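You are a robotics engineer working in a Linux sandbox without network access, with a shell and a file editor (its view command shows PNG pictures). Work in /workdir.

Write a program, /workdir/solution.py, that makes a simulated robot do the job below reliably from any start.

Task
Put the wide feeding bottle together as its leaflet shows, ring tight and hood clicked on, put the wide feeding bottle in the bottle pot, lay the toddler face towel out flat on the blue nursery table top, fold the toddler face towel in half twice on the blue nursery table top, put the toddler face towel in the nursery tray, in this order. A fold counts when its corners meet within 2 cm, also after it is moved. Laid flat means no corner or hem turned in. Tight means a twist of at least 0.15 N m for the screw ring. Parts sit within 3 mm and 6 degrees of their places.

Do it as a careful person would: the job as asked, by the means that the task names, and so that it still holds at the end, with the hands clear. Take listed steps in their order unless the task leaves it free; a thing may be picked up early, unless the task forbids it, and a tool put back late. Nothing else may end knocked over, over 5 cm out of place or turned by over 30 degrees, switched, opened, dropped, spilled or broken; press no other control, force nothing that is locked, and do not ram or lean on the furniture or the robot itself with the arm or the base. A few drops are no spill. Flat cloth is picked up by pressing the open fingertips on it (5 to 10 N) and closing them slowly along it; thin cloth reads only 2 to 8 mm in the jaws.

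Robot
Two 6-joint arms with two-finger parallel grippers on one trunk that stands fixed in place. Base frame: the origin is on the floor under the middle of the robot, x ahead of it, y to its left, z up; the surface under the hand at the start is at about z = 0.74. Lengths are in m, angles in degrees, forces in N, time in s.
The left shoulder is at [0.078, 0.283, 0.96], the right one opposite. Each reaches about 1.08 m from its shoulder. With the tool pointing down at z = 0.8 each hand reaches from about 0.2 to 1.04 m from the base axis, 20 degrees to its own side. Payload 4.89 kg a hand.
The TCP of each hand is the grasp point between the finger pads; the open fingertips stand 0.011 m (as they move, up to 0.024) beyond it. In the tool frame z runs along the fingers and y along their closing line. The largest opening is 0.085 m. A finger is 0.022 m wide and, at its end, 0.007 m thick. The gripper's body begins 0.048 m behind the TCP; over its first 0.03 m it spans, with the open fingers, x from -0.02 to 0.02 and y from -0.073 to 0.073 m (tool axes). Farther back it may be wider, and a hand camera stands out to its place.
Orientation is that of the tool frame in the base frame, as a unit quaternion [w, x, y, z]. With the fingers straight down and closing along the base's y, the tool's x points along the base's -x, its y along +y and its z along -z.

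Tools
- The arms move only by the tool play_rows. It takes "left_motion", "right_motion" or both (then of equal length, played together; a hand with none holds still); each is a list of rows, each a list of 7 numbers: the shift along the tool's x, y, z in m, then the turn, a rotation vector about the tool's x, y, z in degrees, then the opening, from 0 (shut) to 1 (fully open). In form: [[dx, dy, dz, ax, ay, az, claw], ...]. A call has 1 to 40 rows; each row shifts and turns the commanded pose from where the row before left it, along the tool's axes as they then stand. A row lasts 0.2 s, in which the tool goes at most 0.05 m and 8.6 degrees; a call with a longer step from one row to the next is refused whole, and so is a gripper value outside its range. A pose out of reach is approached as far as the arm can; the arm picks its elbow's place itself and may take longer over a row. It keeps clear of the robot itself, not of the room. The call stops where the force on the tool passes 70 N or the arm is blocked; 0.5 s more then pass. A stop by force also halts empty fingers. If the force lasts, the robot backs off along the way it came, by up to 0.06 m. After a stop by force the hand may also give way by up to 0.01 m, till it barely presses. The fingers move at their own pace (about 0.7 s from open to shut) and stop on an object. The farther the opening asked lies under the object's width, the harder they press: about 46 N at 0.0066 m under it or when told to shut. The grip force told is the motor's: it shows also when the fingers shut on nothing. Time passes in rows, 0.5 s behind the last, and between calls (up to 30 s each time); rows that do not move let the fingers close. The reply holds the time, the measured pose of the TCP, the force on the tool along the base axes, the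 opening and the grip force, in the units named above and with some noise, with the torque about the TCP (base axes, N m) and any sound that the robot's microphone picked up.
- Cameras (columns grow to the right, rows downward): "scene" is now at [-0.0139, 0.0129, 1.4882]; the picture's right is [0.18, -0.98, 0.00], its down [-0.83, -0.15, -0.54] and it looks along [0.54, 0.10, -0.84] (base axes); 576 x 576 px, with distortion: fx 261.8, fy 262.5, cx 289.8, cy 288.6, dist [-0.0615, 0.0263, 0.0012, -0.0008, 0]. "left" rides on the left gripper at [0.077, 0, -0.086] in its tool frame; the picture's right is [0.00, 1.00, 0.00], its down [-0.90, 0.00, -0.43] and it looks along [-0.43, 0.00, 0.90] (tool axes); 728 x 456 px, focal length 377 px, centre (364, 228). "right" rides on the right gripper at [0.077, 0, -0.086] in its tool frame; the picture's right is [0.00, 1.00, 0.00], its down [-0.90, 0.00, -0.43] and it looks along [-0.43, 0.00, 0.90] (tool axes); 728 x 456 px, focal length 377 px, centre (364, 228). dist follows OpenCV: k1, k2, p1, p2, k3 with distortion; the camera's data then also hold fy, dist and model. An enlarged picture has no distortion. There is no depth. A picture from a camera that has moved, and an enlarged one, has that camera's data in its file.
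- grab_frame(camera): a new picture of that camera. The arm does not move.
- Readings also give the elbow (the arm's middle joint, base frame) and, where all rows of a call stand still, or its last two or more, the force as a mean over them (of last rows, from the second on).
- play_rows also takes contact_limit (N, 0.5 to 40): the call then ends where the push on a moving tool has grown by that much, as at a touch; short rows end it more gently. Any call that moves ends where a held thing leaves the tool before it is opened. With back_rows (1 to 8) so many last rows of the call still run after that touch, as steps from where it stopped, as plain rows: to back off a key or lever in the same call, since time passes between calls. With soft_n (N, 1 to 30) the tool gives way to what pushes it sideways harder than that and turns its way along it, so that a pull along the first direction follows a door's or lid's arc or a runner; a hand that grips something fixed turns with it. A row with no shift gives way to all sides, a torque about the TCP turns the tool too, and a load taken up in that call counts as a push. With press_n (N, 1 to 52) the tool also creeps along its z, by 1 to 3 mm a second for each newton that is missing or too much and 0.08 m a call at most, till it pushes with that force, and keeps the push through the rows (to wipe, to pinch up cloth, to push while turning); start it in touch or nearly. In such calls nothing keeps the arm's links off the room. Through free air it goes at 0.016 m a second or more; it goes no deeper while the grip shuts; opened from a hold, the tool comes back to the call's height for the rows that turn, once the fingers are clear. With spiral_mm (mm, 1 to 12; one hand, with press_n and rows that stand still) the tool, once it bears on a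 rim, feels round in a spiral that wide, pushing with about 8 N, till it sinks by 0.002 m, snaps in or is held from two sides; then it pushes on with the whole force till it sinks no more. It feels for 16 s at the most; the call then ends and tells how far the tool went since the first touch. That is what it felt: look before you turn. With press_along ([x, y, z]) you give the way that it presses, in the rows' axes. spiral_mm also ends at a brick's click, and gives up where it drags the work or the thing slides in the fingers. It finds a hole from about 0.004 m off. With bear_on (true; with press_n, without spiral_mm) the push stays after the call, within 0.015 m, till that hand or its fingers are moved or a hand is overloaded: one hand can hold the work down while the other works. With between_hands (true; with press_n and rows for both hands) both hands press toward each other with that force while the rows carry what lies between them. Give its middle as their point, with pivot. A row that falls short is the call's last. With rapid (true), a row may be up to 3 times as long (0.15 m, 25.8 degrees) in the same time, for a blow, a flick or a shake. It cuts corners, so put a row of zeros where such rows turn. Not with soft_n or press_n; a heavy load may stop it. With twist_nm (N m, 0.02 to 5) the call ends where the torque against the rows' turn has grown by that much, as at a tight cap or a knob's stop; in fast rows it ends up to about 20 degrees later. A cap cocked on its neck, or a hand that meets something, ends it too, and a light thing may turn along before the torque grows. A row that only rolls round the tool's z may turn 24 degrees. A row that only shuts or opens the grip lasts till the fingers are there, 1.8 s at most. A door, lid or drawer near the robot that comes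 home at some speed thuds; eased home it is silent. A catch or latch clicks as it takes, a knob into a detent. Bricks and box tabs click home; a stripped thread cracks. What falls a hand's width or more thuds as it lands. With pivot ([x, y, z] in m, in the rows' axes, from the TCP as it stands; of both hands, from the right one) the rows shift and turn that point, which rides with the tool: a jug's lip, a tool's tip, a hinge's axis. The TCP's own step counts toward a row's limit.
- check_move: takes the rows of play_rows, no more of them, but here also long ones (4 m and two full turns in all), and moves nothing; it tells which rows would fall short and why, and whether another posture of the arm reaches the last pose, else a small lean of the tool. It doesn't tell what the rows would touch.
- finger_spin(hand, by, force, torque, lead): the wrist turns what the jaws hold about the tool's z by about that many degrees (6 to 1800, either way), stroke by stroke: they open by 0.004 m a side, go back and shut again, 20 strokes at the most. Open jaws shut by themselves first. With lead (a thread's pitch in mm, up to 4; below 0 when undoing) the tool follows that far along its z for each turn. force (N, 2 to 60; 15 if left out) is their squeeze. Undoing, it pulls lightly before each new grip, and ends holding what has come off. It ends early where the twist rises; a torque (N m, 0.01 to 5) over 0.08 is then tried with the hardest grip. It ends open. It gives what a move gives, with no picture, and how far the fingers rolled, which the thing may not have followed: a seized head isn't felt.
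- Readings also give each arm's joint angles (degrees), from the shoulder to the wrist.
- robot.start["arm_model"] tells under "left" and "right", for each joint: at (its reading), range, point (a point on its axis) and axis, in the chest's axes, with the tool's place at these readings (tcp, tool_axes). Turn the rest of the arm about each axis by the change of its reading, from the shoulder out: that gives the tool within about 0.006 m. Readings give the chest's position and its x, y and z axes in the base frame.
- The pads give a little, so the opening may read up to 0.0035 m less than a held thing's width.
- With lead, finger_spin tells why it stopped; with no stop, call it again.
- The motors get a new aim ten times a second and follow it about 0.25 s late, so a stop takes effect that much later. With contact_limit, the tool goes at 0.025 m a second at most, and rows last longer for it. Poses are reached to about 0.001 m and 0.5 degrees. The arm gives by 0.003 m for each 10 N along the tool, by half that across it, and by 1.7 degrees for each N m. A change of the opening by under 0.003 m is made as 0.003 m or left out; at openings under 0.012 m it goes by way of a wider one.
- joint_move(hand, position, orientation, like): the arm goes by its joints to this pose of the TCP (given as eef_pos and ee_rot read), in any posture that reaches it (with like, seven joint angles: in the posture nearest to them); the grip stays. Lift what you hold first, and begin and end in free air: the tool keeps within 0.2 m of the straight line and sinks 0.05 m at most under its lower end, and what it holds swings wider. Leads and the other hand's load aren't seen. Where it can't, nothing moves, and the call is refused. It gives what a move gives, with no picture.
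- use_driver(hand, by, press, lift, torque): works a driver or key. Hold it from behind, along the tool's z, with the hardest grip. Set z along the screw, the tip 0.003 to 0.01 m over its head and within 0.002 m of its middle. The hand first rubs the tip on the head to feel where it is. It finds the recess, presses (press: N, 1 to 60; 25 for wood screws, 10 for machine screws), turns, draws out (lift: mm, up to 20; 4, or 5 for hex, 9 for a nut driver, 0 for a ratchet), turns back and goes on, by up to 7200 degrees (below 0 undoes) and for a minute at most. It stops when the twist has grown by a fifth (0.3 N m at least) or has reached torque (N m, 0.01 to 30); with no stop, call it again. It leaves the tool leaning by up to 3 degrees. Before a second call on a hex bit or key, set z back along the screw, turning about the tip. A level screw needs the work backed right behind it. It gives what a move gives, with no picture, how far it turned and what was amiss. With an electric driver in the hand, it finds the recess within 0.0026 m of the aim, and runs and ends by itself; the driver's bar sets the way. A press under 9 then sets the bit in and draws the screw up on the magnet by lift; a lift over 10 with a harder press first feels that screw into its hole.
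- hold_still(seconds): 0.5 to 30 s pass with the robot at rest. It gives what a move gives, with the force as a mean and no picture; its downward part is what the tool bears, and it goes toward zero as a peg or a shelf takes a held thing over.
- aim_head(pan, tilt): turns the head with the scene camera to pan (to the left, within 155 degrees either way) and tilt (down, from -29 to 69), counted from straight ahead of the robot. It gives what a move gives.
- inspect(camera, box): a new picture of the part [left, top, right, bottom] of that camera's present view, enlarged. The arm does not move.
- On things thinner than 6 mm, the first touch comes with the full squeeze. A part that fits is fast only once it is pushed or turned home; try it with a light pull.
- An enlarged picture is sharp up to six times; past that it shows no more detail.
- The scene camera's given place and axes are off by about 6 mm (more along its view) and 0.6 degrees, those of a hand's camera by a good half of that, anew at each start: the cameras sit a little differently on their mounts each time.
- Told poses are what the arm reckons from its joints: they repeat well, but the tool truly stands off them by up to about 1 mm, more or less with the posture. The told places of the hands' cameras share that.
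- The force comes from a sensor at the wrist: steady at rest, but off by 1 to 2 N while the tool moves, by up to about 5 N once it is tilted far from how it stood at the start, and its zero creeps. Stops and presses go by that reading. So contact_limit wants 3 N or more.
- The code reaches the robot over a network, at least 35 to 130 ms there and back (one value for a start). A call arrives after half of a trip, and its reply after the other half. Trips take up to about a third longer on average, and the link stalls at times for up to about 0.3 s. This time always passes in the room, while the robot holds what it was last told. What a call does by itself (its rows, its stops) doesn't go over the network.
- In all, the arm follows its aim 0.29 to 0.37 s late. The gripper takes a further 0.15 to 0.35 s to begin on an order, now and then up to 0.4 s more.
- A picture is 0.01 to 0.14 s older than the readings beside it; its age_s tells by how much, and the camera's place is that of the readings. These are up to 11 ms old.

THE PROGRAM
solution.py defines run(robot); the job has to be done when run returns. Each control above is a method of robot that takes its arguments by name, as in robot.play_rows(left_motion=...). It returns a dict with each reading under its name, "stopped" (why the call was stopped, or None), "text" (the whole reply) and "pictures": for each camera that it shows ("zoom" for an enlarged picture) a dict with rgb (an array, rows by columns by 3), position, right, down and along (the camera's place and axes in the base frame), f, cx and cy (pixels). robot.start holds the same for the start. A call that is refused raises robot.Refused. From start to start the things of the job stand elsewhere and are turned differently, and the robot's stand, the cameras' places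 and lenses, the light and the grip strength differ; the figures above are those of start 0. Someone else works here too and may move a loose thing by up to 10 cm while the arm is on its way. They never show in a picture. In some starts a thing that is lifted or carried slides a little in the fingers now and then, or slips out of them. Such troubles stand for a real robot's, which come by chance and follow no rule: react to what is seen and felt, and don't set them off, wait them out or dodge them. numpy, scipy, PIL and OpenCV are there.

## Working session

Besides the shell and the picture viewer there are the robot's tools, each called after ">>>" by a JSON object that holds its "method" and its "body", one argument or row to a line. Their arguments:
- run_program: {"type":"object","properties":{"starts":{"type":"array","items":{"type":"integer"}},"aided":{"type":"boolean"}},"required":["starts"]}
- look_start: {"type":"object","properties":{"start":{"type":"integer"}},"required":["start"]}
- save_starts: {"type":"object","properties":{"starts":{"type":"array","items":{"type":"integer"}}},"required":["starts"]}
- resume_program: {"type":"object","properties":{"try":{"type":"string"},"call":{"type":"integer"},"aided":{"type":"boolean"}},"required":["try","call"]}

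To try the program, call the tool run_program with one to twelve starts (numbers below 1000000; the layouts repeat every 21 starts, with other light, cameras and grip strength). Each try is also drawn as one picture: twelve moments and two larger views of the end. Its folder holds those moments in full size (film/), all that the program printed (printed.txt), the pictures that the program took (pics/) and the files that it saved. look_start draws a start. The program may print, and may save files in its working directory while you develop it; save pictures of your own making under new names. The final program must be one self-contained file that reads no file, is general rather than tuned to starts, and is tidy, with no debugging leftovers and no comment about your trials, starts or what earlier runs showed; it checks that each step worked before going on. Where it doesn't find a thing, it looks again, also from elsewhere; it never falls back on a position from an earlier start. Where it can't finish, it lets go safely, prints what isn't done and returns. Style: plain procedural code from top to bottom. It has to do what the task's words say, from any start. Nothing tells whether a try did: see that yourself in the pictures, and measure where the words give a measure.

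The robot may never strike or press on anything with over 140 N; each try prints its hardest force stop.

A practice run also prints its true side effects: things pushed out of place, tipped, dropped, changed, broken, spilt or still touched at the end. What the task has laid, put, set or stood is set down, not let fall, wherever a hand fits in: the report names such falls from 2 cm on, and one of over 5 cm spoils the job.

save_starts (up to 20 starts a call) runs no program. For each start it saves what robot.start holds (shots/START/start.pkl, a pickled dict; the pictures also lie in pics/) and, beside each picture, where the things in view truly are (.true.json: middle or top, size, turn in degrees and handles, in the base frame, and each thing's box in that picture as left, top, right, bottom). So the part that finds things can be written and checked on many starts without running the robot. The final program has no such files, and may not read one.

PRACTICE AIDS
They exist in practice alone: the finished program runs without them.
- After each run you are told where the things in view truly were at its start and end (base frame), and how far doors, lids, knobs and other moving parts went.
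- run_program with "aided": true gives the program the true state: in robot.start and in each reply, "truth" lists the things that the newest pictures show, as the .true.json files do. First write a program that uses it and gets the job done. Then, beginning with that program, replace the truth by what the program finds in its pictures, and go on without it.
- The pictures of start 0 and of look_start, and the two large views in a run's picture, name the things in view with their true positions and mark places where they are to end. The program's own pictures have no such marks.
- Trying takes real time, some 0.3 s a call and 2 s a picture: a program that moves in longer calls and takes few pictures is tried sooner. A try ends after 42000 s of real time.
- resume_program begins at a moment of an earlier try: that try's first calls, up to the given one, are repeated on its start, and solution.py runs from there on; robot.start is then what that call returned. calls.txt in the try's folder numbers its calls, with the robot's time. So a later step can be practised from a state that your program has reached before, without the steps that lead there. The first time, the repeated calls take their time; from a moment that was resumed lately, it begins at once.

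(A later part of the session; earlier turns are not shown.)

```bash
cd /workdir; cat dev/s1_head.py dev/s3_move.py
```

```text
"""Assembles the feeding bottle and stands it in its pot, then spreads the towel, folds it twice and trays it."""
from itertools import product

import cv2
import numpy as np
from scipy.ndimage import gaussian_filter1d, minimum_filter1d
from scipy.spatial.transform import Rotation

TABLE = 0.74
TABLE_DEPTH = 0.73
TABLE_THICK = 0.036
HANDS = ('left', 'right')
SIDE = {'left': 1, 'right': -1}
SHOULDER = {'left': np.array([0.02, 0.29]), 'right': np.array([0.02, -0.29])}
ARM_BASE = {'left': np.array([0.06, 0.42]), 'right': np.array([0.06, -0.42])}
FULLY_OPEN = 0.085
FINGERS_DOWN = np.diag([-1.0, 1.0, -1.0])
TRAVEL = 0.925
AHEAD = np.array([0.65, 0.0])

# Hues as (log red/green, log blue/green), counted from the hue of the table top.
HUES = {'table': (0, 0), 'white': (0.21, -0.17), 'beige': (0.27, -0.32), 'yellow': (0.40, -0.78),
        'green': (-0.38, -0.50), 'blue': (-0.33, 0.31), 'pink': (0.75, 0.10), 'purple': (0.42, 0.42)}
# How much each hue speaks for a thing.
LOOKS = {'bottle': {'beige': 1, 'white': 0.7}, 'sleeve': {'green': 1}, 'vent': {'blue': 1}, 'teat': {'yellow': 1},
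         'ring': {'pink': 1}, 'hood': {'white': 1}, 'pot': {'purple': 1}, 'tray': {'white': 1, 'beige': 1},
         'basket': {'green': 1, 'yellow': 1}, 'leaflet': {'white': 1, 'beige': 1, 'green': 1, 'pink': 1}}
# Round things by their profile of (height, radius); oblong things by half length, half width and height.
ROUND = {
    'bottle': [(0, 0.028), (0.011, 0.028), (0.078, 0.025), (0.105, 0.018)],
    'sleeve': [(0, 0.0285), (0.032, 0.029)],
    'vent': [(0, 0.0135), (0.013, 0.018), (0.016, 0.018), (0.021, 0.009)],
    'teat': [(0, 0.016), (0.003, 0.017), (0.036, 0.005), (0.040, 0.003)],
    'ring': [(0, 0.0245), (0.010, 0.025), (0.022, 0.0225)],
    'hood': [(0, 0.024), (0.022, 0.025), (0.052, 0.0125)],
    'pot': [(0, 0.036), (0.060, 0.040)],
}
OBLONG = {'leaflet': (0.0, 0.210, 0.265), 'tray': (0.110, 0.105, 0.035), 'basket': (0.125, 0.110, 0.045)}
LEAFLET_LEAN = 0.5

# For each part, in the leaflet's order: the height of the grasp point over its foot, the gap to come with, the gap
# that centres it, what the jaws read when they hold it, and the height of its foot on the standing bottle.
PARTS = {
    'bottle': {'hold': 0.110, 'wide': 0.074, 'snug': 0.033, 'reads': (0.031, 0.041)},
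    'sleeve': {'hold': 0.024, 'wide': 0.078, 'snug': 0.054, 'reads': (0.015, 0.046), 'seat': 0.011},
    'vent': {'hold': 0.032, 'wide': 0.056, 'snug': 0.033, 'reads': (0.031, 0.039), 'seat': 0.0925},
    'teat': {'hold': 0.034, 'wide': 0.050, 'snug': 0.020, 'reads': (0.008, 0.026), 'seat': 0.110},
    'ring': {'hold': 0.022, 'wide': 0.070, 'snug': 0.046, 'reads': (0.044, 0.053), 'seat': 0.100},
    'hood': {'hold': 0.034, 'wide': 0.070, 'snug': 0.046, 'reads': (0.044, 0.053), 'seat': 0.107},
}
SLIDE = 0.03            # how far a part may have slid down in the jaws
PITCH = 0.003
THREAD = 750            # how far the ring turns from the start of its thread until it is tight

TOWEL = (0.265, 0.332)
CLOTH = TABLE + 0.003   # the top of one layer
HANG = 1.17             # the height at which two hands hold the towel clear of the table
HIGH = 1.43             # the height at which one hand holds it while the other takes its lowest tip
HANDS_APART = 0.142
PINCH_GAP = 0.065
INSET = 0.018           # how far from the side hem a corner is pinched
FLAP = 0.045            # how much of the hem is gathered in the jaws
LANDS = 0.03            # how far beyond the hand that hem comes to lie when it is let go
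SKEW = 0.012            # half of how far the second fold pushes its inner layer out

READING = {}    # the newest readings
AIM = {}        # for each hand, what it was last told: x, y, z, yaw, tilt, lean and the gap of the jaws
PLACE = {}      # for each thing that stands on the table: x, y and yaw
SCENE = {}      # the head camera's last picture and its offset, and the extent of the table top
HELD = {}       # for each hand that holds a part: its name and the height of the grasp point over its foot
MOUNTED = []    # the parts that are on the bottle


class GiveUp(Exception):
    """A step could not be done."""


# ---------------------------------------------------------------- moving

def tool_axes(pose):
    return Rotation.from_euler('ZYX', pose[3:6], degrees=True).as_matrix() @ FINGERS_DOWN


def tcp(hand):
    return np.array(READING[hand + '_eef_pos'], float)


def jaws(hand):
    return READING[hand + '_opening']


def measured_pose(hand, like):
    """The pose that the hand reads, with the whole turns of the yaw and the gap taken from a like pose."""
    axes = Rotation.from_quat(np.roll(READING[hand + '_ee_rot'], -1)).as_matrix()
    yaw, tilt, lean = Rotation.from_matrix(axes @ FINGERS_DOWN).as_euler('ZYX', degrees=True)
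    return np.array([*tcp(hand), like[3] + (yaw - like[3] + 180) % 360 - 180, tilt, lean, like[6]])


def reach(hand, xy):
    return np.linalg.norm(np.asarray(xy)[..., :2] - ARM_BASE[hand], axis=-1)


def to(xy=None, z=None, yaw=None, gap=None, tilt=0.0, lean=0.0, step=0.048, turn=8.2):
    """The end of one leg of a hand's way; what is left out stays as it is. Step and turn are the most for a row."""
    x, y, tilt, lean = (None,) * 4 if xy is None else (xy[0], xy[1], tilt, lean)
    return {'pose': np.array([x, y, z, yaw, tilt, lean, gap], float), 'step': step, 'turn': turn}


def ways_for(legs):
    """The poses, row by row, of the hands that the legs name; within a leg the hands keep time with each other."""
    ways = {hand: [AIM[hand]] for hand in HANDS if any(hand in leg for leg in legs)}
    for leg in legs:
        changes, count = {}, 1
        for hand, way in ways.items():
            end = leg.get(hand, to())
            change = changes[hand] = np.nan_to_num(end['pose'] - way[-1])
            count = max(count, np.linalg.norm(change[:3]) / end['step'], np.abs(change[3:6]).sum() / end['turn'])
        count = int(np.ceil(count - 1e-6))
        for hand, way in ways.items():
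            start = way[-1]
            way += [start + changes[hand] * np.r_[[row / count] * 6, 1] for row in range(1, count + 1)]
    return ways


def row_between(before, after):
    axes = tool_axes(before)
    shift = axes.T @ (after[:3] - before[:3])
    turn = Rotation.from_matrix(axes.T @ tool_axes(after)).as_rotvec(degrees=True)
    if abs(turn[2]) > 8.5 and np.linalg.norm(shift) < 3e-4:
        shift[:2] = turn[:2] = 0
    return np.round([*shift, *turn, np.clip(after[6] / FULLY_OPEN, 0, 1)], 7).tolist()


def keep_track(hand, way, stopped, press):
    """Works out where the commanded pose stands after a call, since the next rows count from there."""
    way = np.array(way)
    if stopped:
        fine = np.stack([np.interp(np.arange(0, len(way) - 0.99, 0.02), range(len(way)), part) for part in way.T], 1)
        misses = np.linalg.norm(fine[:, :3] - tcp(hand), axis=1)
        misses += np.abs((fine[:, 3] - measured_pose(hand, way[0])[3] + 180) % 360 - 180) * 0.001
        AIM[hand] = fine[misses.argmin()]
        AIM[hand][6] = way[max(1, int(np.ceil(misses.argmin() * 0.02)))][6]
    else:
        AIM[hand] = way[-1]
    now = measured_pose(hand, AIM[hand])
    astray = np.linalg.norm(now[:3] - AIM[hand][:3]) > 0.0025 or np.abs(now[3:6] - AIM[hand][3:6]).max() > 1.2
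    moved = np.ptp(way[:, :3], axis=0).max() > 0
    if press:
        AIM[hand][2] = now[2] - 0.00044 * press
    elif stopped and ('measured' in stopped or astray):
        AIM[hand] = now
    elif moved and astray and np.linalg.norm(READING[hand + '_contact_force']) < 4:
        AIM[hand] = now


def play(robot, legs, **options):
    """Plays legs, each a dict of ends by hand. Gives the reason if the robot stopped early."""
    ways = ways_for(legs)
    for first in range(0, len(next(iter(ways.values()))) - 1, 40):
        pieces = {hand: way[first:first + 41] for hand, way in ways.items()}
        rows = {hand + '_motion': [row_between(*pair) for pair in zip(piece, piece[1:])]
                for hand, piece in pieces.items()}
        READING.update(robot.play_rows(**rows, **options))
        if READING['stopped']:
            break
    for hand, piece in pieces.items():
        keep_track(hand, piece, READING['stopped'], options.get('press_n'))
    return READING['stopped']


def go(robot, hand, *ends, **options):
    return play(robot, [{hand: end} for end in ends], **options)


def line_up(robot, hand, xy, z=None):
    """Takes out what the hand's reading is still off from a place."""
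    for _ in range(2):
        off = np.r_[xy, tcp(hand)[2] if z is None else z] - tcp(hand)
        if np.linalg.norm(off) > 0.0008:
            go(robot, hand, to(AIM[hand][:2] + off[:2], AIM[hand][2] + off[2]), to())


def rest_of(hand):
    return to((0.45, 0.52 * SIDE[hand]), 1.06, 0, step=0.1, turn=18)


def park(robot, hands=HANDS):
    """Takes empty hands up and aside, out of the other's way and of the head camera's view."""
    hands = [hand for hand in hands if np.linalg.norm(AIM[hand][:3] - rest_of(hand)['pose'][:3]) > 0.02]
    low = {hand: to(z=TRAVEL) for hand in hands if AIM[hand][2] < TRAVEL - 0.005}
    if low:
        play(robot, [low])
    if hands:
        play(robot, [{hand: rest_of(hand) for hand in hands}], rapid=True)


def travel(robot, hand, xy, yaw, gap=None, z=TRAVEL):
    """Brings a hand over a place, high enough to clear everything on the table."""
    park(robot, [other for other in HANDS if other != hand])
    rise = [to(z=z)] if AIM[hand][2] < z - 0.005 else []
    if hand in HELD:
        return go(robot, hand, *rise, to(xy, z, yaw), to())
    return go(robot, hand, *rise, to(), to(xy, z, yaw, gap, step=0.09, turn=20), to(), rapid=True)


# ---------------------------------------------------------------- looking

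def camera_shift(picture, hand):
    """How far a hand's camera sits off its given place, in the tool's axes, by where it shows the open finger pads."""
    edges = [((0.008, 0, 0.0105), (-0.008, 0, 0.0105), (0, -1, 0)), ((-0.011, 0, 0.005), (-0.011, 0, -0.018), (0, -1, 0)),
             ((0.011, 0.002, 0.009), (0.011, 0.006, 0.009), (0, 0, 1)), ((0.011, 0.007, 0.007), (0.011, 0.007, 0.002), (0, 1, 0))]
    rims = np.array([[np.linspace(first, last, 8) + (0, jaws(hand) / 2, 0) + way * np.array(out)
                      for first, last, out in edges] for way in (0.0007, -0.0007)]).reshape(2, -1, 3)
    axes = tool_axes(AIM[hand])
    rims = tcp(hand) + np.concatenate([rims, rims * (1, -1, 1)], 1) @ axes.T
    light = cv2.GaussianBlur(np.log(picture['rgb'].max(2) + np.float32(8)), (0, 0), 1.0)
    best = np.zeros(3)
    for step, count in ((0.001, 10), (0.00025, 5)):
        shifts = best + step * (np.indices((2 * count + 1,) * 3).reshape(3, -1).T - count)
        points = rims - (shifts @ axes.T)[:, None, None]
        at = np.round(pixels(picture, points[..., :2], points[..., 2:])).astype(int)
        outside, inside = np.moveaxis(light[at[..., 1].clip(0, len(light) - 1), at[..., 0]], 1, 0)
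        best = shifts[np.minimum(outside - inside, 0.6).sum(1).argmax()]
    return best


def hand_picture(robot, hand):
    picture = robot.grab_frame(camera=hand)['pictures'][hand]
    return dict(picture, position=picture['position'] + tool_axes(AIM[hand]) @ SCENE[hand])


def hand_view(robot, hand, centre=None, half=0.22, z=TABLE):
    return plan_view(hand_picture(robot, hand), tcp(hand)[:2] if centre is None else centre, half, 0.001, z)


def corrected(picture):
    return dict(picture, position=picture['position'] + np.r_[SCENE['offset'], 0])


def enlarged(robot, centre, half):
    """The head camera's enlarged picture of a square on the table."""
    picture = corrected(SCENE['picture'])
    at = pixels(picture, grid(centre, half, 2 * half).reshape(-1, 2), TABLE)
    side = min(np.ptp(at, axis=0).max(), len(picture['rgb']) - 2)
    low = np.clip((at.min(0) + at.max(0) - side) / 2, 0, len(picture['rgb']) - 1 - side)
    box = [int(value) for value in (*low, *(low + side))]
    return corrected(robot.inspect(camera='scene', box=box)['pictures']['zoom'])


def loose_things():
    return [name for name in ROUND if name not in MOUNTED and name not in [held[0] for held in HELD.values()]]


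def survey(robot):
    """Finds the table and the things on it with the head camera, and gives its view."""
    park(robot)
    SCENE['picture'] = robot.grab_frame(camera='scene')['pictures']['scene']
    view = plan_view(corrected(SCENE['picture']), AHEAD, 0.8, 0.002)
    if 'edge' not in SCENE:
        trace_table(view)
    for name in OBLONG:
        if name not in PLACE or outline_fit(view, name, PLACE[name][None, :2], PLACE[name][2:], blur=0.006)[0] < 0.3:
            fit, xy, yaw = find_anywhere(view, name)
            if fit > 0.35:
                PLACE[name] = np.r_[xy, yaw]
    between = [PLACE[name][:2] for name in ('tray', 'basket') if name in PLACE]
    middle = SCENE['middle'] = np.mean(between, 0) - (0.04, 0) if len(between) == 2 else AHEAD
    close = view if 'bottle' in MOUNTED else plan_view(enlarged(robot, middle - (0, 0.04), 0.36), middle, 0.5, 0.0015)
    for name in loose_things():
        fit, xy, _ = find_anywhere(close, name)
        if fit < 0.5 and close is not view:
            fit, xy, _ = max((fit, xy, 0), find_anywhere(view, name), key=lambda found: found[0])
        if fit > 0.4:
            PLACE[name] = np.r_[xy, 0]
    return view


def glance(robot, hand, wanted):
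    """Brings the places of the loose things that a hand's camera sees up to date; tells if the wanted one is there."""
    view = hand_view(robot, hand)
    seen = {}
    for name in loose_things():
        least = 0.35 if name == 'pot' and 'bottle' in MOUNTED else 0.55
        fit, xy = find_near(view, name, PLACE[name][:2], 0.033) if name in PLACE else (0, None)
        if fit < least:
            fit, xy, _ = find_anywhere(view, name)
            fit -= 0.1
        if fit >= least:
            seen[name] = xy
    shifts = [xy - PLACE[name][:2] for name, xy in seen.items() if name in PLACE]
    shifts = [shift for shift in shifts if np.linalg.norm(shift) < 0.04]
    if shifts and not SCENE['offset'].any():
        SCENE['offset'] = np.median(shifts, 0) + 1e-9
        for place in [SCENE['edge'], SCENE['middle'], *PLACE.values()]:
            place[:2] += SCENE['offset']
    PLACE.update({name: np.r_[xy, 0] for name, xy in seen.items()})
    return wanted in seen


def search(robot, name):
    """Looks for a thing with the head camera, and then from above with each hand."""
    PLACE.pop(name, None)
    if not HELD:
        survey(robot)
    back = PLACE['leaflet'][0] - 0.12 if 'leaflet' in PLACE else 0.55
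    for x, y in ((back, 0.0), (back - 0.22, 0.0), (back - 0.05, 0.25), (back - 0.22, 0.25), (back - 0.22, -0.28),
                 (back, -0.28)):
        if name in PLACE:
            return
        hand = min(HELD or HANDS, key=lambda one: reach(one, (x, y)))
        if reach(hand, (x, y)) < 0.84:
            travel(robot, hand, (x, y), 0, FULLY_OPEN, 0.99)
            glance(robot, hand, name)
    if name not in PLACE:
        raise GiveUp(f'the {name} is not to be seen')
```

```bash
cd /workdir; cat dev/s5a_cloth.py dev/s5b_towel.py
```

```text
# ---------------------------------------------------------------- the towel in pictures

def across(vector):
    return np.array([-vector[1], vector[0]])


def bearing(vector):
    return np.degrees(np.arctan2(vector[1], vector[0]))


def towel_outline(view):
    """Points 2 mm apart, anticlockwise round the largest patch of the towel's colour in a view, and its area."""
    outlines = cv2.findContours(view['cloth'], cv2.RETR_EXTERNAL, cv2.CHAIN_APPROX_NONE)[0]
    points = max(outlines, key=cv2.contourArea, default=np.zeros((1, 1, 2)))[:, 0, ::-1] * view['cell'] + view['corner']
    area = cv2.contourArea(points.astype(np.float32), oriented=True)
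    if abs(area) < 0.001:
        return None, 0.0
    points = gaussian_filter1d(points[::1 if area > 0 else -1], 1.2, axis=0, mode='wrap')
    along = np.cumsum(np.linalg.norm(points - np.roll(points, 1, 0), axis=1))
    marks = np.arange(0, along[-1], 0.002)
    return np.stack([np.interp(marks, along, part, period=along[-1]) for part in points.T], 1), abs(area)


def corners_of(outline):
    """The pointed places of an outline, each with its two edges, their angle and the outline's points close by."""
    ahead, behind = np.roll(outline, -10, 0) - outline, np.roll(outline, 10, 0) - outline
    angles = np.degrees(np.arctan2(*ahead.T) - np.arctan2(*behind.T)) % 360
    corners = []
    for at in np.flatnonzero((angles < 140) & (angles == minimum_filter1d(angles, 19, mode='wrap'))):
        sides = [outline[(at + way * np.arange(2, 16)) % len(outline)] for way in (1, -1)]
        edges = np.array([unit(side[-4:].mean(0) - side[:4].mean(0)) for side in sides])
        corners.append({'tip': outline[at], 'edges': edges, 'rim': np.concatenate([[outline[at]], *sides]),
                        'angle': np.degrees(np.arccos(np.clip(edges[0] @ edges[1], -1, 1)))})
    return corners


def corner_near(outline, place, within):
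    corners = [] if outline is None else corners_of(outline)
    corners = [corner for corner in corners if np.linalg.norm(corner['tip'] - place) < within]
    return min(corners, key=lambda corner: np.linalg.norm(corner['tip'] - place), default=None)


def look_at_towel(robot, z=CLOTH):
    """The towel's outline and area as the head camera sees them with the hands aside."""
    outline = towel_outline(survey(robot))[0]
    if outline is None:
        raise GiveUp('the towel is not to be seen')
    middle = (outline.min(0) + outline.max(0)) / 2
    half = np.ptp(outline, axis=0).max() / 2 + 0.06
    outline, area = towel_outline(plan_view(enlarged(robot, middle, half), middle, half + 0.06, 0.001, z))
    if outline is None:
        raise GiveUp('the towel is not to be seen')
    return outline, area


def corner_below(robot, hand, expected, within=0.03):
    """The corner that a hand's camera sees at about the expected place, or None."""
    return corner_near(towel_outline(hand_view(robot, hand, expected, 0.14, CLOTH))[0], expected, within)


def outermost(corner, way):
    """The tip of the oblong, with a side along that way, that takes in all the layers at a corner."""
    axes = np.array([way, across(way)])
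    axes *= -np.sign(axes @ corner['edges'].sum(0))[:, None]
    return (corner['rim'] @ axes.T).max(0) @ axes


def box_of(outline):
    """The four corners of the smallest oblong round an outline: near left, near right, far left, far right."""
    points = cv2.boxPoints(cv2.minAreaRect(outline.astype(np.float32))).astype(float)
    left, right = np.split(points[np.argsort(-points[:, 1])], 2)
    return np.stack([left[np.argsort(left[:, 0])], right[np.argsort(right[:, 0])]], 1).reshape(4, 2)


def hem_shows(view, corner, toward):
    """How plainly the hem from a corner toward a point runs on, as a line, over the cloth that it lies on."""
    light = cv2.GaussianBlur(view['light'], (0, 0), 1.0)
    hem = corner['edges'][np.argmax(corner['edges'] @ (toward - corner['tip']))]
    strengths = []
    for angle in bearing(hem) + np.arange(-12, 13, 3):
        points = corner['tip'] + 0.05 * hem + turned(grid((0.045, 0), 0.025, 0.001)[:, 15:-15], angle)
        steps = np.diff(sample(view, light, points), axis=1) * sample(view, cv2.erode(view['cloth'], None, iterations=3), points[:, 1:])
        strengths.append(np.abs(np.median(steps, 0)).max())
    return max(strengths)


def lowest_tip(pictures, spots):
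    """The place at which to pinch the lowest tip of the towel that hangs over the given spots, by what shows as cloth
    in all the pictures. None if nothing does."""
    masks = [np.pad(towel_coloured(smoothed(picture))[1:-1, 1:-1], 1) for picture in pictures]

    def cloth_at(z):
        inside = spots
        for picture, mask in zip(pictures, masks):
            column, row = np.clip(pixels(picture, inside, z), 0, np.array(mask.shape[::-1]) - 1).round().astype(int).T
            inside = inside[mask[row, column] > 0]
        return inside

    for z in np.arange(HIGH - 0.46, HIGH - 0.06, 0.003):
        tip = cloth_at(z)
        if len(tip) > 2:
            over = cloth_at(z + 0.018)
            over = over[np.linalg.norm(over - tip[len(tip) // 2], axis=1) < 0.04]
            if len(over) > 4:
                return np.r_[over.mean(0), z + 0.018]
    return None


# ---------------------------------------------------------------- pinching cloth

def spot_grip(spot, yaw):
    """A pinch that closes on a spot from both sides."""
    return {'start': spot, 'end': spot, 'yaw': yaw, 'lean': 0.0, 'gap': PINCH_GAP}


def edge_grip(point, inward, yaw, lean=0.0, flap=FLAP, gap=PINCH_GAP):
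    """A pinch of an edge at a point: one finger pins the cloth a flap's length in, and the other, which the lean
    brings lower, sweeps up to it."""
    return {'start': point + inward * (flap - gap / 2), 'end': point + inward * (flap - 0.003), 'yaw': yaw, 'gap': gap,
            'lean': lean * np.sign(inward @ heading(yaw + 90))}


def corner_grip(corner, toward):
    """A pinch of a corner, on the hem that leads toward a point."""
    which = np.argmax(corner['edges'] @ (toward - corner['tip']))
    hem = corner['edges'][which]
    inset = INSET + max(0.0, FLAP * (corner['edges'][1 - which] @ hem))
    return edge_grip(corner['tip'] + inset * hem, across(hem) * (1 - 2 * which), bearing(hem))


def can_grip(hand, grip):
    """Tells if a hand can make a pinch, and sets its yaw to one that the wrist can take."""
    grip['yaw'] = (grip['yaw'] + 90 * SIDE[hand] + 180) % 360 - 180 - 90 * SIDE[hand]
    if grip['yaw'] * SIDE[hand] > 60 or abs(grip['yaw'] - bearing(grip['start'] - SHOULDER[hand])) > 168:
        grip.update(yaw=grip['yaw'] - 180 * np.sign(grip['yaw']), lean=-grip['lean'])
    return (0.3 < reach(hand, grip['start']) < 0.88 and inside_table(grip['start']) > 0.008
            and room_at(grip['start'], TABLE + 0.028, grip['yaw'], grip['gap']) > 0.001)


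def has_cloth(hand):
    return 0.0008 < jaws(hand) < 0.035 and AIM[hand][6] < 0.001


def holders():
    return [hand for hand in HANDS if has_cloth(hand)]


def hover(robot, grips, z=0.82):
    """Brings the open hands over their pinches, from the sides where there are two."""
    park(robot, [hand for hand in HANDS if hand not in grips and not has_cloth(hand)])
    side = 0.04 * (len(grips) - 1)
    play(robot, [{hand: to(z=max(AIM[hand][2], TRAVEL)) for hand in grips},
                 {hand: to(grip['start'] + (0, side * SIDE[hand]), 0.94, grip['yaw'], grip['gap'], step=0.09, turn=20)
                  for hand, grip in grips.items()}, {hand: to() for hand in grips}], rapid=True)
    play(robot, [{hand: to(grip['start'], TRAVEL) for hand, grip in grips.items()}, {hand: to(z=z) for hand in grips},
                 {hand: to() for hand in grips}])


def pinch(robot, grips, low):
    """Presses the open fingertips on the cloth, from a height just over it, closes them and lifts a little.
    Tells if all the hands then hold cloth."""
    if play(robot, [{hand: to(grip['start'], yaw=grip['yaw'], lean=grip['lean']) for hand, grip in grips.items()},
                    {hand: to(z=low, step=0.012) for hand in grips}]):
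        return False
    for _ in range(3):
        play(robot, [{hand: to() for hand in grips}] * 6, press_n=7)
        if all(READING[hand + '_contact_force'][2] > 4 for hand in grips):
            break
    closing = [{hand: to(grip['start'] + (grip['end'] - grip['start']) * part, gap=grip['gap'] * (1 - part),
                         lean=grip['lean']) for hand, grip in grips.items()} for part in (*np.linspace(0, 1, 9), 1)]
    play(robot, closing, press_n=7)
    play(robot, [{hand: to(z=tcp(hand)[2] + 0.012, step=0.008) for hand in grips}, {hand: to() for hand in grips}])
    return all(map(has_cloth, grips))


def let_go(robot, hands, gap=PINCH_GAP):
    """Opens the hands, draws them back along their fingers and lifts them."""
    outs = {hand: AIM[hand][:3] - 0.045 * tool_axes(AIM[hand])[:, 2] for hand in hands}
    play(robot, [{hand: to(gap=gap) for hand in hands},
                 {hand: to(out, out[2], tilt=AIM[hand][4], lean=AIM[hand][5], step=0.015) for hand, out in outs.items()},
                 {hand: to(out, max(out[2], TRAVEL)) for hand, out in outs.items()}])


def lean_toward(hand, way, degrees):
    """The lean that tips the hand's body that far along a way, and with it the flap in its jaws; less where the arm is
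    already folded close."""
    degrees = np.clip(220 * (reach(hand, AIM[hand]) - 0.25), 0, degrees)
    return -degrees * np.sign(way @ heading(AIM[hand][3] + 90))


def pinch_corners(robot, corners, toward):
    """Pinches a corner with each hand that has one, after a look from close by; if one fails, they let go again."""
    grips = {hand: corner_grip(corner, toward[hand]) for hand, corner in corners.items()}
    if not all([can_grip(hand, grip) for hand, grip in grips.items()]):
        return False
    hover(robot, grips)
    seen = {hand: corner_below(robot, hand, corner['tip']) for hand, corner in corners.items()}
    if None not in seen.values():
        for hand, key in product(corners, ('start', 'end')):
            grips[hand][key] = grips[hand][key] + seen[hand]['tip'] - corners[hand]['tip']
        if pinch(robot, grips, TABLE + 0.036):
            return True
    let_go(robot, corners)
    return False


def pinch_middle(robot, outline, turn):
    """Pinches the towel well inside its outline, however it lies."""
    if any(gap_to(name, outline.mean(0)) < 0.02 for name in ('basket', 'tray') if name in PLACE):
        outline = look_at_towel(robot, TABLE + 0.035)[0]
    spots = grid(outline.mean(0), 0.1, 0.01).reshape(-1, 2)
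    depths = np.array([cv2.pointPolygonTest(outline.astype(np.float32), tuple(spot), True) for spot in spots])
    for name in PLACE:
        depths = np.minimum(depths, np.abs(gap_to(name, spots)) - (0.06 if name in ('pot', 'leaflet') else 0.02))
    spot = spots[depths.argmax()]
    hand = min(HANDS, key=lambda one: reach(one, spot))
    yaws = np.roll([0, -90, -45], turn) * SIDE[hand]
    grip = spot_grip(spot, max(yaws, key=lambda yaw: min(room_at(spot, 0.78, yaw, PINCH_GAP, ['basket']), 0.01)))
    hover(robot, {hand: grip}, 0.86)
    view = hand_view(robot, hand, spot, 0.1, TABLE + 0.02)
    if sample(view, view['cloth'], grid(spot, 0.016, 0.004)).mean() > 0.5:
        go(robot, hand, to(z=0.78, step=0.005), contact_limit=5)
        if pinch(robot, {hand: grip}, AIM[hand][2]):
            return
    let_go(robot, [hand])


# ---------------------------------------------------------------- spreading the towel

def towel_place():
    """The middle and yaw of the roomiest place for the flat towel, its long side across, and how long a run-up there
    is to its near side. At worst it reaches over the rim of the basket or the tray."""
    box = np.array([(-1, 1), (-1, -1), (1, -1), (1, 1)]) * TOWEL / 2
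    sides = np.concatenate([np.linspace(box[at - 1], box[at], 6)[1:] for at in range(4)])
    middles = grid(SCENE['middle'], 0.168, 0.008).reshape(-1, 2)
    best = (-9.0,)
    for yaw in range(-20, 21, 5):
        points, corners = middles[:, None] + turned(sides, yaw), middles[:, None] + turned(box, yaw)
        firm = [inside_table(corners).min(1) + 0.005,
                0.9 - np.maximum(reach('left', corners[:, 3]), reach('right', corners[:, 2])),
                np.minimum(reach('left', corners[:, 0]), reach('right', corners[:, 1])) - 0.29]
        firm += [gap_to(name, points[:, 14:]).min(1) - 0.025 * (name == 'leaflet') for name in PLACE]
        run_up = np.minimum((corners[:, :2, 0].min(1) - 0.28) / heading(yaw)[0], 0.1)
        if 'pot' in PLACE:
            offset = turned(PLACE['pot'][:2] - middles, -yaw)
            beyond = np.abs(offset) - box[3]
            firm += [np.linalg.norm(np.maximum(beyond, 0), axis=1) + np.minimum(beyond.max(1), 0) - 0.04,
                     gap_to('pot', corners).min(1) - 0.06]
            in_front = (offset[:, 0] < 0) & (beyond[:, 1] < 0.045)
            run_up = np.where(in_front, np.minimum(run_up, beyond[:, 0] - 0.045), run_up)
        rooms = np.minimum(firm + [gap_to(name, points).min(1) for name in PLACE], 0.06)
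        score = rooms.min(0) + 0.3 * rooms.mean(0) + 3 * np.minimum(firm, 0).sum(0) + 0.25 * np.minimum(run_up, 0.07)
        at = np.argmax(score - 0.02 * np.linalg.norm(middles - SCENE['middle'], axis=1))
        if score[at] - 2e-4 * abs(yaw) > best[0]:
            best = (score[at] - 2e-4 * abs(yaw), middles[at], yaw, run_up[at])
    return best[1:]


def hanging_line(holder):
    return np.array([0.58, 0.07 * SIDE[holder]])


def holding_high(hand):
    return to(hanging_line(hand), HIGH, -50 * SIDE[hand], tilt=-30, step=0.045)


def from_the_side(hand, xy, z, yaw, short=0.0, **rest):
    """An end for a hand that points nearly level, from its own side, and stays that far short of a place."""
    return to(xy[:2] - short * heading(-yaw * SIDE[hand]), z, -yaw * SIDE[hand], tilt=-80, **rest)


def take_lowest_tip(robot, holder, taker):
    """The free hand sees how far the towel hangs down, looks at its lowest tip from two sides with the camera level
    with it, and pinches it. Tells if it has it."""
    line = hanging_line(holder)

    def look(z, yaw):
        end = from_the_side(taker, line, z, yaw, 0.17, gap=FULLY_OPEN, step=0.07, turn=16)
        go(robot, taker, end, to(), rapid=True)
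        return hand_picture(robot, taker)

    tip = lowest_tip([look(1.12, 52)], line + np.outer(np.arange(-0.12, 0.12, 0.002), heading(90 - 52 * SIDE[taker])))
    if tip is not None:
        tip = lowest_tip([look(tip[2] + 0.045, yaw) for yaw in (15, 52)], grid(line, 0.12, 0.003).reshape(-1, 2))
    if tip is None:
        return False
    z = max(tip[2], HIGH - 0.42)
    go(robot, taker, from_the_side(taker, tip, z, 52, 0.09), from_the_side(taker, tip, z, 52, step=0.025), to(),
       to(gap=0))
    if has_cloth(taker):
        return True
    go(robot, taker, to(gap=FULLY_OPEN), from_the_side(taker, tip, z, 52, 0.12))
    return False


def change_hands(robot, holder, taker, length):
    """The two hands that hold the towel change places, the upper for the lower, and the one that was up lets go."""
    line, low = hanging_line(taker), HIGH - 0.9 * length
    halfway = {hand: to((line[0], SIDE[hand] * np.clip(0.42 * length, 0.05, 0.11)), HIGH - length / 2, -50 * SIDE[hand],
                        tilt=-55, step=0.045) for hand in HANDS}
    play(robot, [halfway, {taker: holding_high(taker), holder: from_the_side(holder, line, low, 50, 0.025)}])
    go(robot, holder, to(gap=FULLY_OPEN), from_the_side(holder, line, low, 52, 0.17, step=0.035))


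def take_diagonal(robot):
    """Hands the towel from hand to hand by its lowest tip, till the two hold opposite corners. Tells if they do."""
    holder, = holders()
    taker = HANDS[holder == 'left']
    go(robot, taker, to(gap=FULLY_OPEN))
    park(robot, [taker])
    go(robot, holder, to(z=max(AIM[holder][2], 1.0), step=0.035),
       to(hanging_line(holder) + (0, 0.08 * SIDE[holder]), 1.25, -50 * SIDE[holder], tilt=-15), holding_high(holder))
    for _ in range(7):
        if not has_cloth(holder):
            break
        if take_lowest_tip(robot, holder, taker):
            length = np.linalg.norm(tcp(holder) - tcp(taker))
            if length > 0.345:
                return True
            change_hands(robot, holder, taker, length)
            holder, taker = taker, holder
    go(robot, taker, to(hanging_line(taker) + (-0.1, 0.25 * SIDE[taker]), 1.12, tilt=-30))
    park(robot, [taker])
    go(robot, holder, to(SCENE['middle'], HANG), to(z=0.82, step=0.03))
    let_go(robot, [holder])
    return False


def held_line(middle, yaw, width, z, lean=0, **pace):
    """Ends for both hands side by side about a place, no higher than the arms reach there."""
    spots = {hand: middle + SIDE[hand] * width / 2 * heading(yaw + 90) for hand in HANDS}
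    z = min([z] + [0.95 + 2 * max(0.875 - reach(hand, spot), 0) for hand, spot in spots.items()])
    return {hand: to(spot, z, yaw - 90 * SIDE[hand], lean=-lean * SIDE[hand], **pace) for hand, spot in spots.items()}


def draw_taut(robot, width):
    """Hangs the towel between the hands, at first that far apart, and draws it taut. Gives how far apart they then
    are, or 0 if one has lost it."""
    middle = towel_place()[0]
    play(robot, [held_line(middle, 0, width, HANG, step=0.04), {hand: to() for hand in HANDS}])
    if len(holders()) == 2:
        play(robot, [held_line(middle, 0, 0.44, HANG, step=0.004)], contact_limit=3)
    return np.linalg.norm(tcp('left') - tcp('right')) * (len(holders()) == 2)


def draw_out(robot, width, way):
    """Draws the towel that hangs between the hands out over its place. The way has, for each leg, how far beyond the
    place's near side the hands are, their height and their lean."""
    middle, yaw, run_up = towel_place()
    way = [(TOWEL[0] / 2, HANG, 0), (-run_up, HANG, 0), *[(-run_up, way[0][1], 0)] * 3, *way[1:]]
    play(robot, [held_line(middle + (part - TOWEL[0] / 2) * heading(yaw), yaw, width, z, lean, step=0.03)
                 for part, z, lean in way] + [{hand: to() for hand in HANDS}])
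    return heading(yaw)


def take_long_hem(robot):
    """Lays the towel, held by opposite corners, down as a triangle. Its two other corners then stand out side by side,
    each a long hem away from the farther hand; the nearer hand lets go and pinches the one that lies on top."""
    taut = draw_taut(robot, np.linalg.norm(tcp('left') - tcp('right')) - 0.02)
    if not taut:
        return
    forward = draw_out(robot, taut - 0.008, [(0, TABLE + 0.25, 0), (0.06, TABLE + 0.17, 0), (0.2, TABLE + 0.08, 0)])
    between = (tcp('left') + tcp('right'))[:2] / 2 - 0.16 * forward
    view = plan_view(enlarged(robot, between, 0.18), between, 0.2, 0.001, CLOTH)
    choices = []
    for hand, other in (HANDS, HANDS[::-1]):
        corner = corner_near(towel_outline(view)[0], between + 0.05 * SIDE[hand] * across(forward), 0.055)
        if corner:
            choices.append((hem_shows(view, corner, tcp(other)[:2]), hand, other, corner))
    _, hand, other, corner = max(choices, key=lambda choice: choice[0], default=(0, *HANDS, None))
    let_go(robot, [hand])
    for _ in range(2 if corner else 0):
        if pinch_corners(robot, {hand: corner}, {hand: tcp(other)[:2]}):
            break


def lay_flat(robot):
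    """Lifts the towel by the two pinched corners and, if they are the ends of a long hem, lays it out. If they are
    not, one hand lets go."""
    between = tcp('left')[:2] - tcp('right')[:2]
    halfway = (tcp('left')[:2] - between / 2 + towel_place()[0]) / 2
    width = max(np.linalg.norm(between) - 0.015, HANDS_APART)
    play(robot, [{hand: to(z=0.96, step=0.035) for hand in HANDS},
                 held_line(halfway, bearing(-across(between)) / 2, width, 1.09, step=0.04)])
    taut = draw_taut(robot, width)
    if abs(taut + 0.03 - TOWEL[1]) < 0.035:
        draw_out(robot, taut - 0.005, [(0, TABLE + TOWEL[0], 0), (0.055, TABLE + TOWEL[0] - 0.055, 0),
                                       (TOWEL[0] - LANDS - 0.025, TABLE + 0.05, 20), (TOWEL[0] - LANDS, TABLE + 0.04, 20)])
        let_go(robot, HANDS, 0.05)
    elif taut:
        let_go(robot, [max(HANDS, key=jaws)])


def spread_towel(robot, anew):
    """Opens the towel in the air and lays it out, till it lies flat with its long side across. Where only a corner or
    a hem is amiss, it lays it once more by a hem that is in order. Gives the corners, in the order of box_of."""
    touch_ups = 0
    for turn in range(14):
        if not holders():
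            outline, area = look_at_towel(robot)
            corners = [corner_near(outline, place, 0.03) for place in box_of(outline)]
            corners = [corner if corner and abs(corner['angle'] - 90) < 22 else None for corner in corners]
            hems = [pair for pair in (corners[:2], corners[2:]) if None not in pair
                    and abs(np.linalg.norm(pair[0]['tip'] - pair[1]['tip']) - TOWEL[1]) < 0.028]
            if len(hems) == 2 and (turn or not anew):
                tips = np.array([corner['tip'] for corner in corners])
                if np.linalg.norm(tips[:2] - tips[2:], axis=1).min() > TOWEL[0] - 0.024:
                    return tips
            if hems and area > 0.6 * np.prod(TOWEL) and touch_ups < 3:
                left, right = hems[touch_ups // 2 % len(hems)]
                touch_ups += 1
                pinch_corners(robot, {'left': left, 'right': right}, {'left': right['tip'], 'right': left['tip']})
            else:
                touch_ups = 0
                pinch_middle(robot, outline, turn)
        if len(holders()) == 1 and take_diagonal(robot):
            take_long_hem(robot)
        if len(holders()) == 2:
            lay_flat(robot)
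    raise GiveUp('the towel does not lie flat')
```

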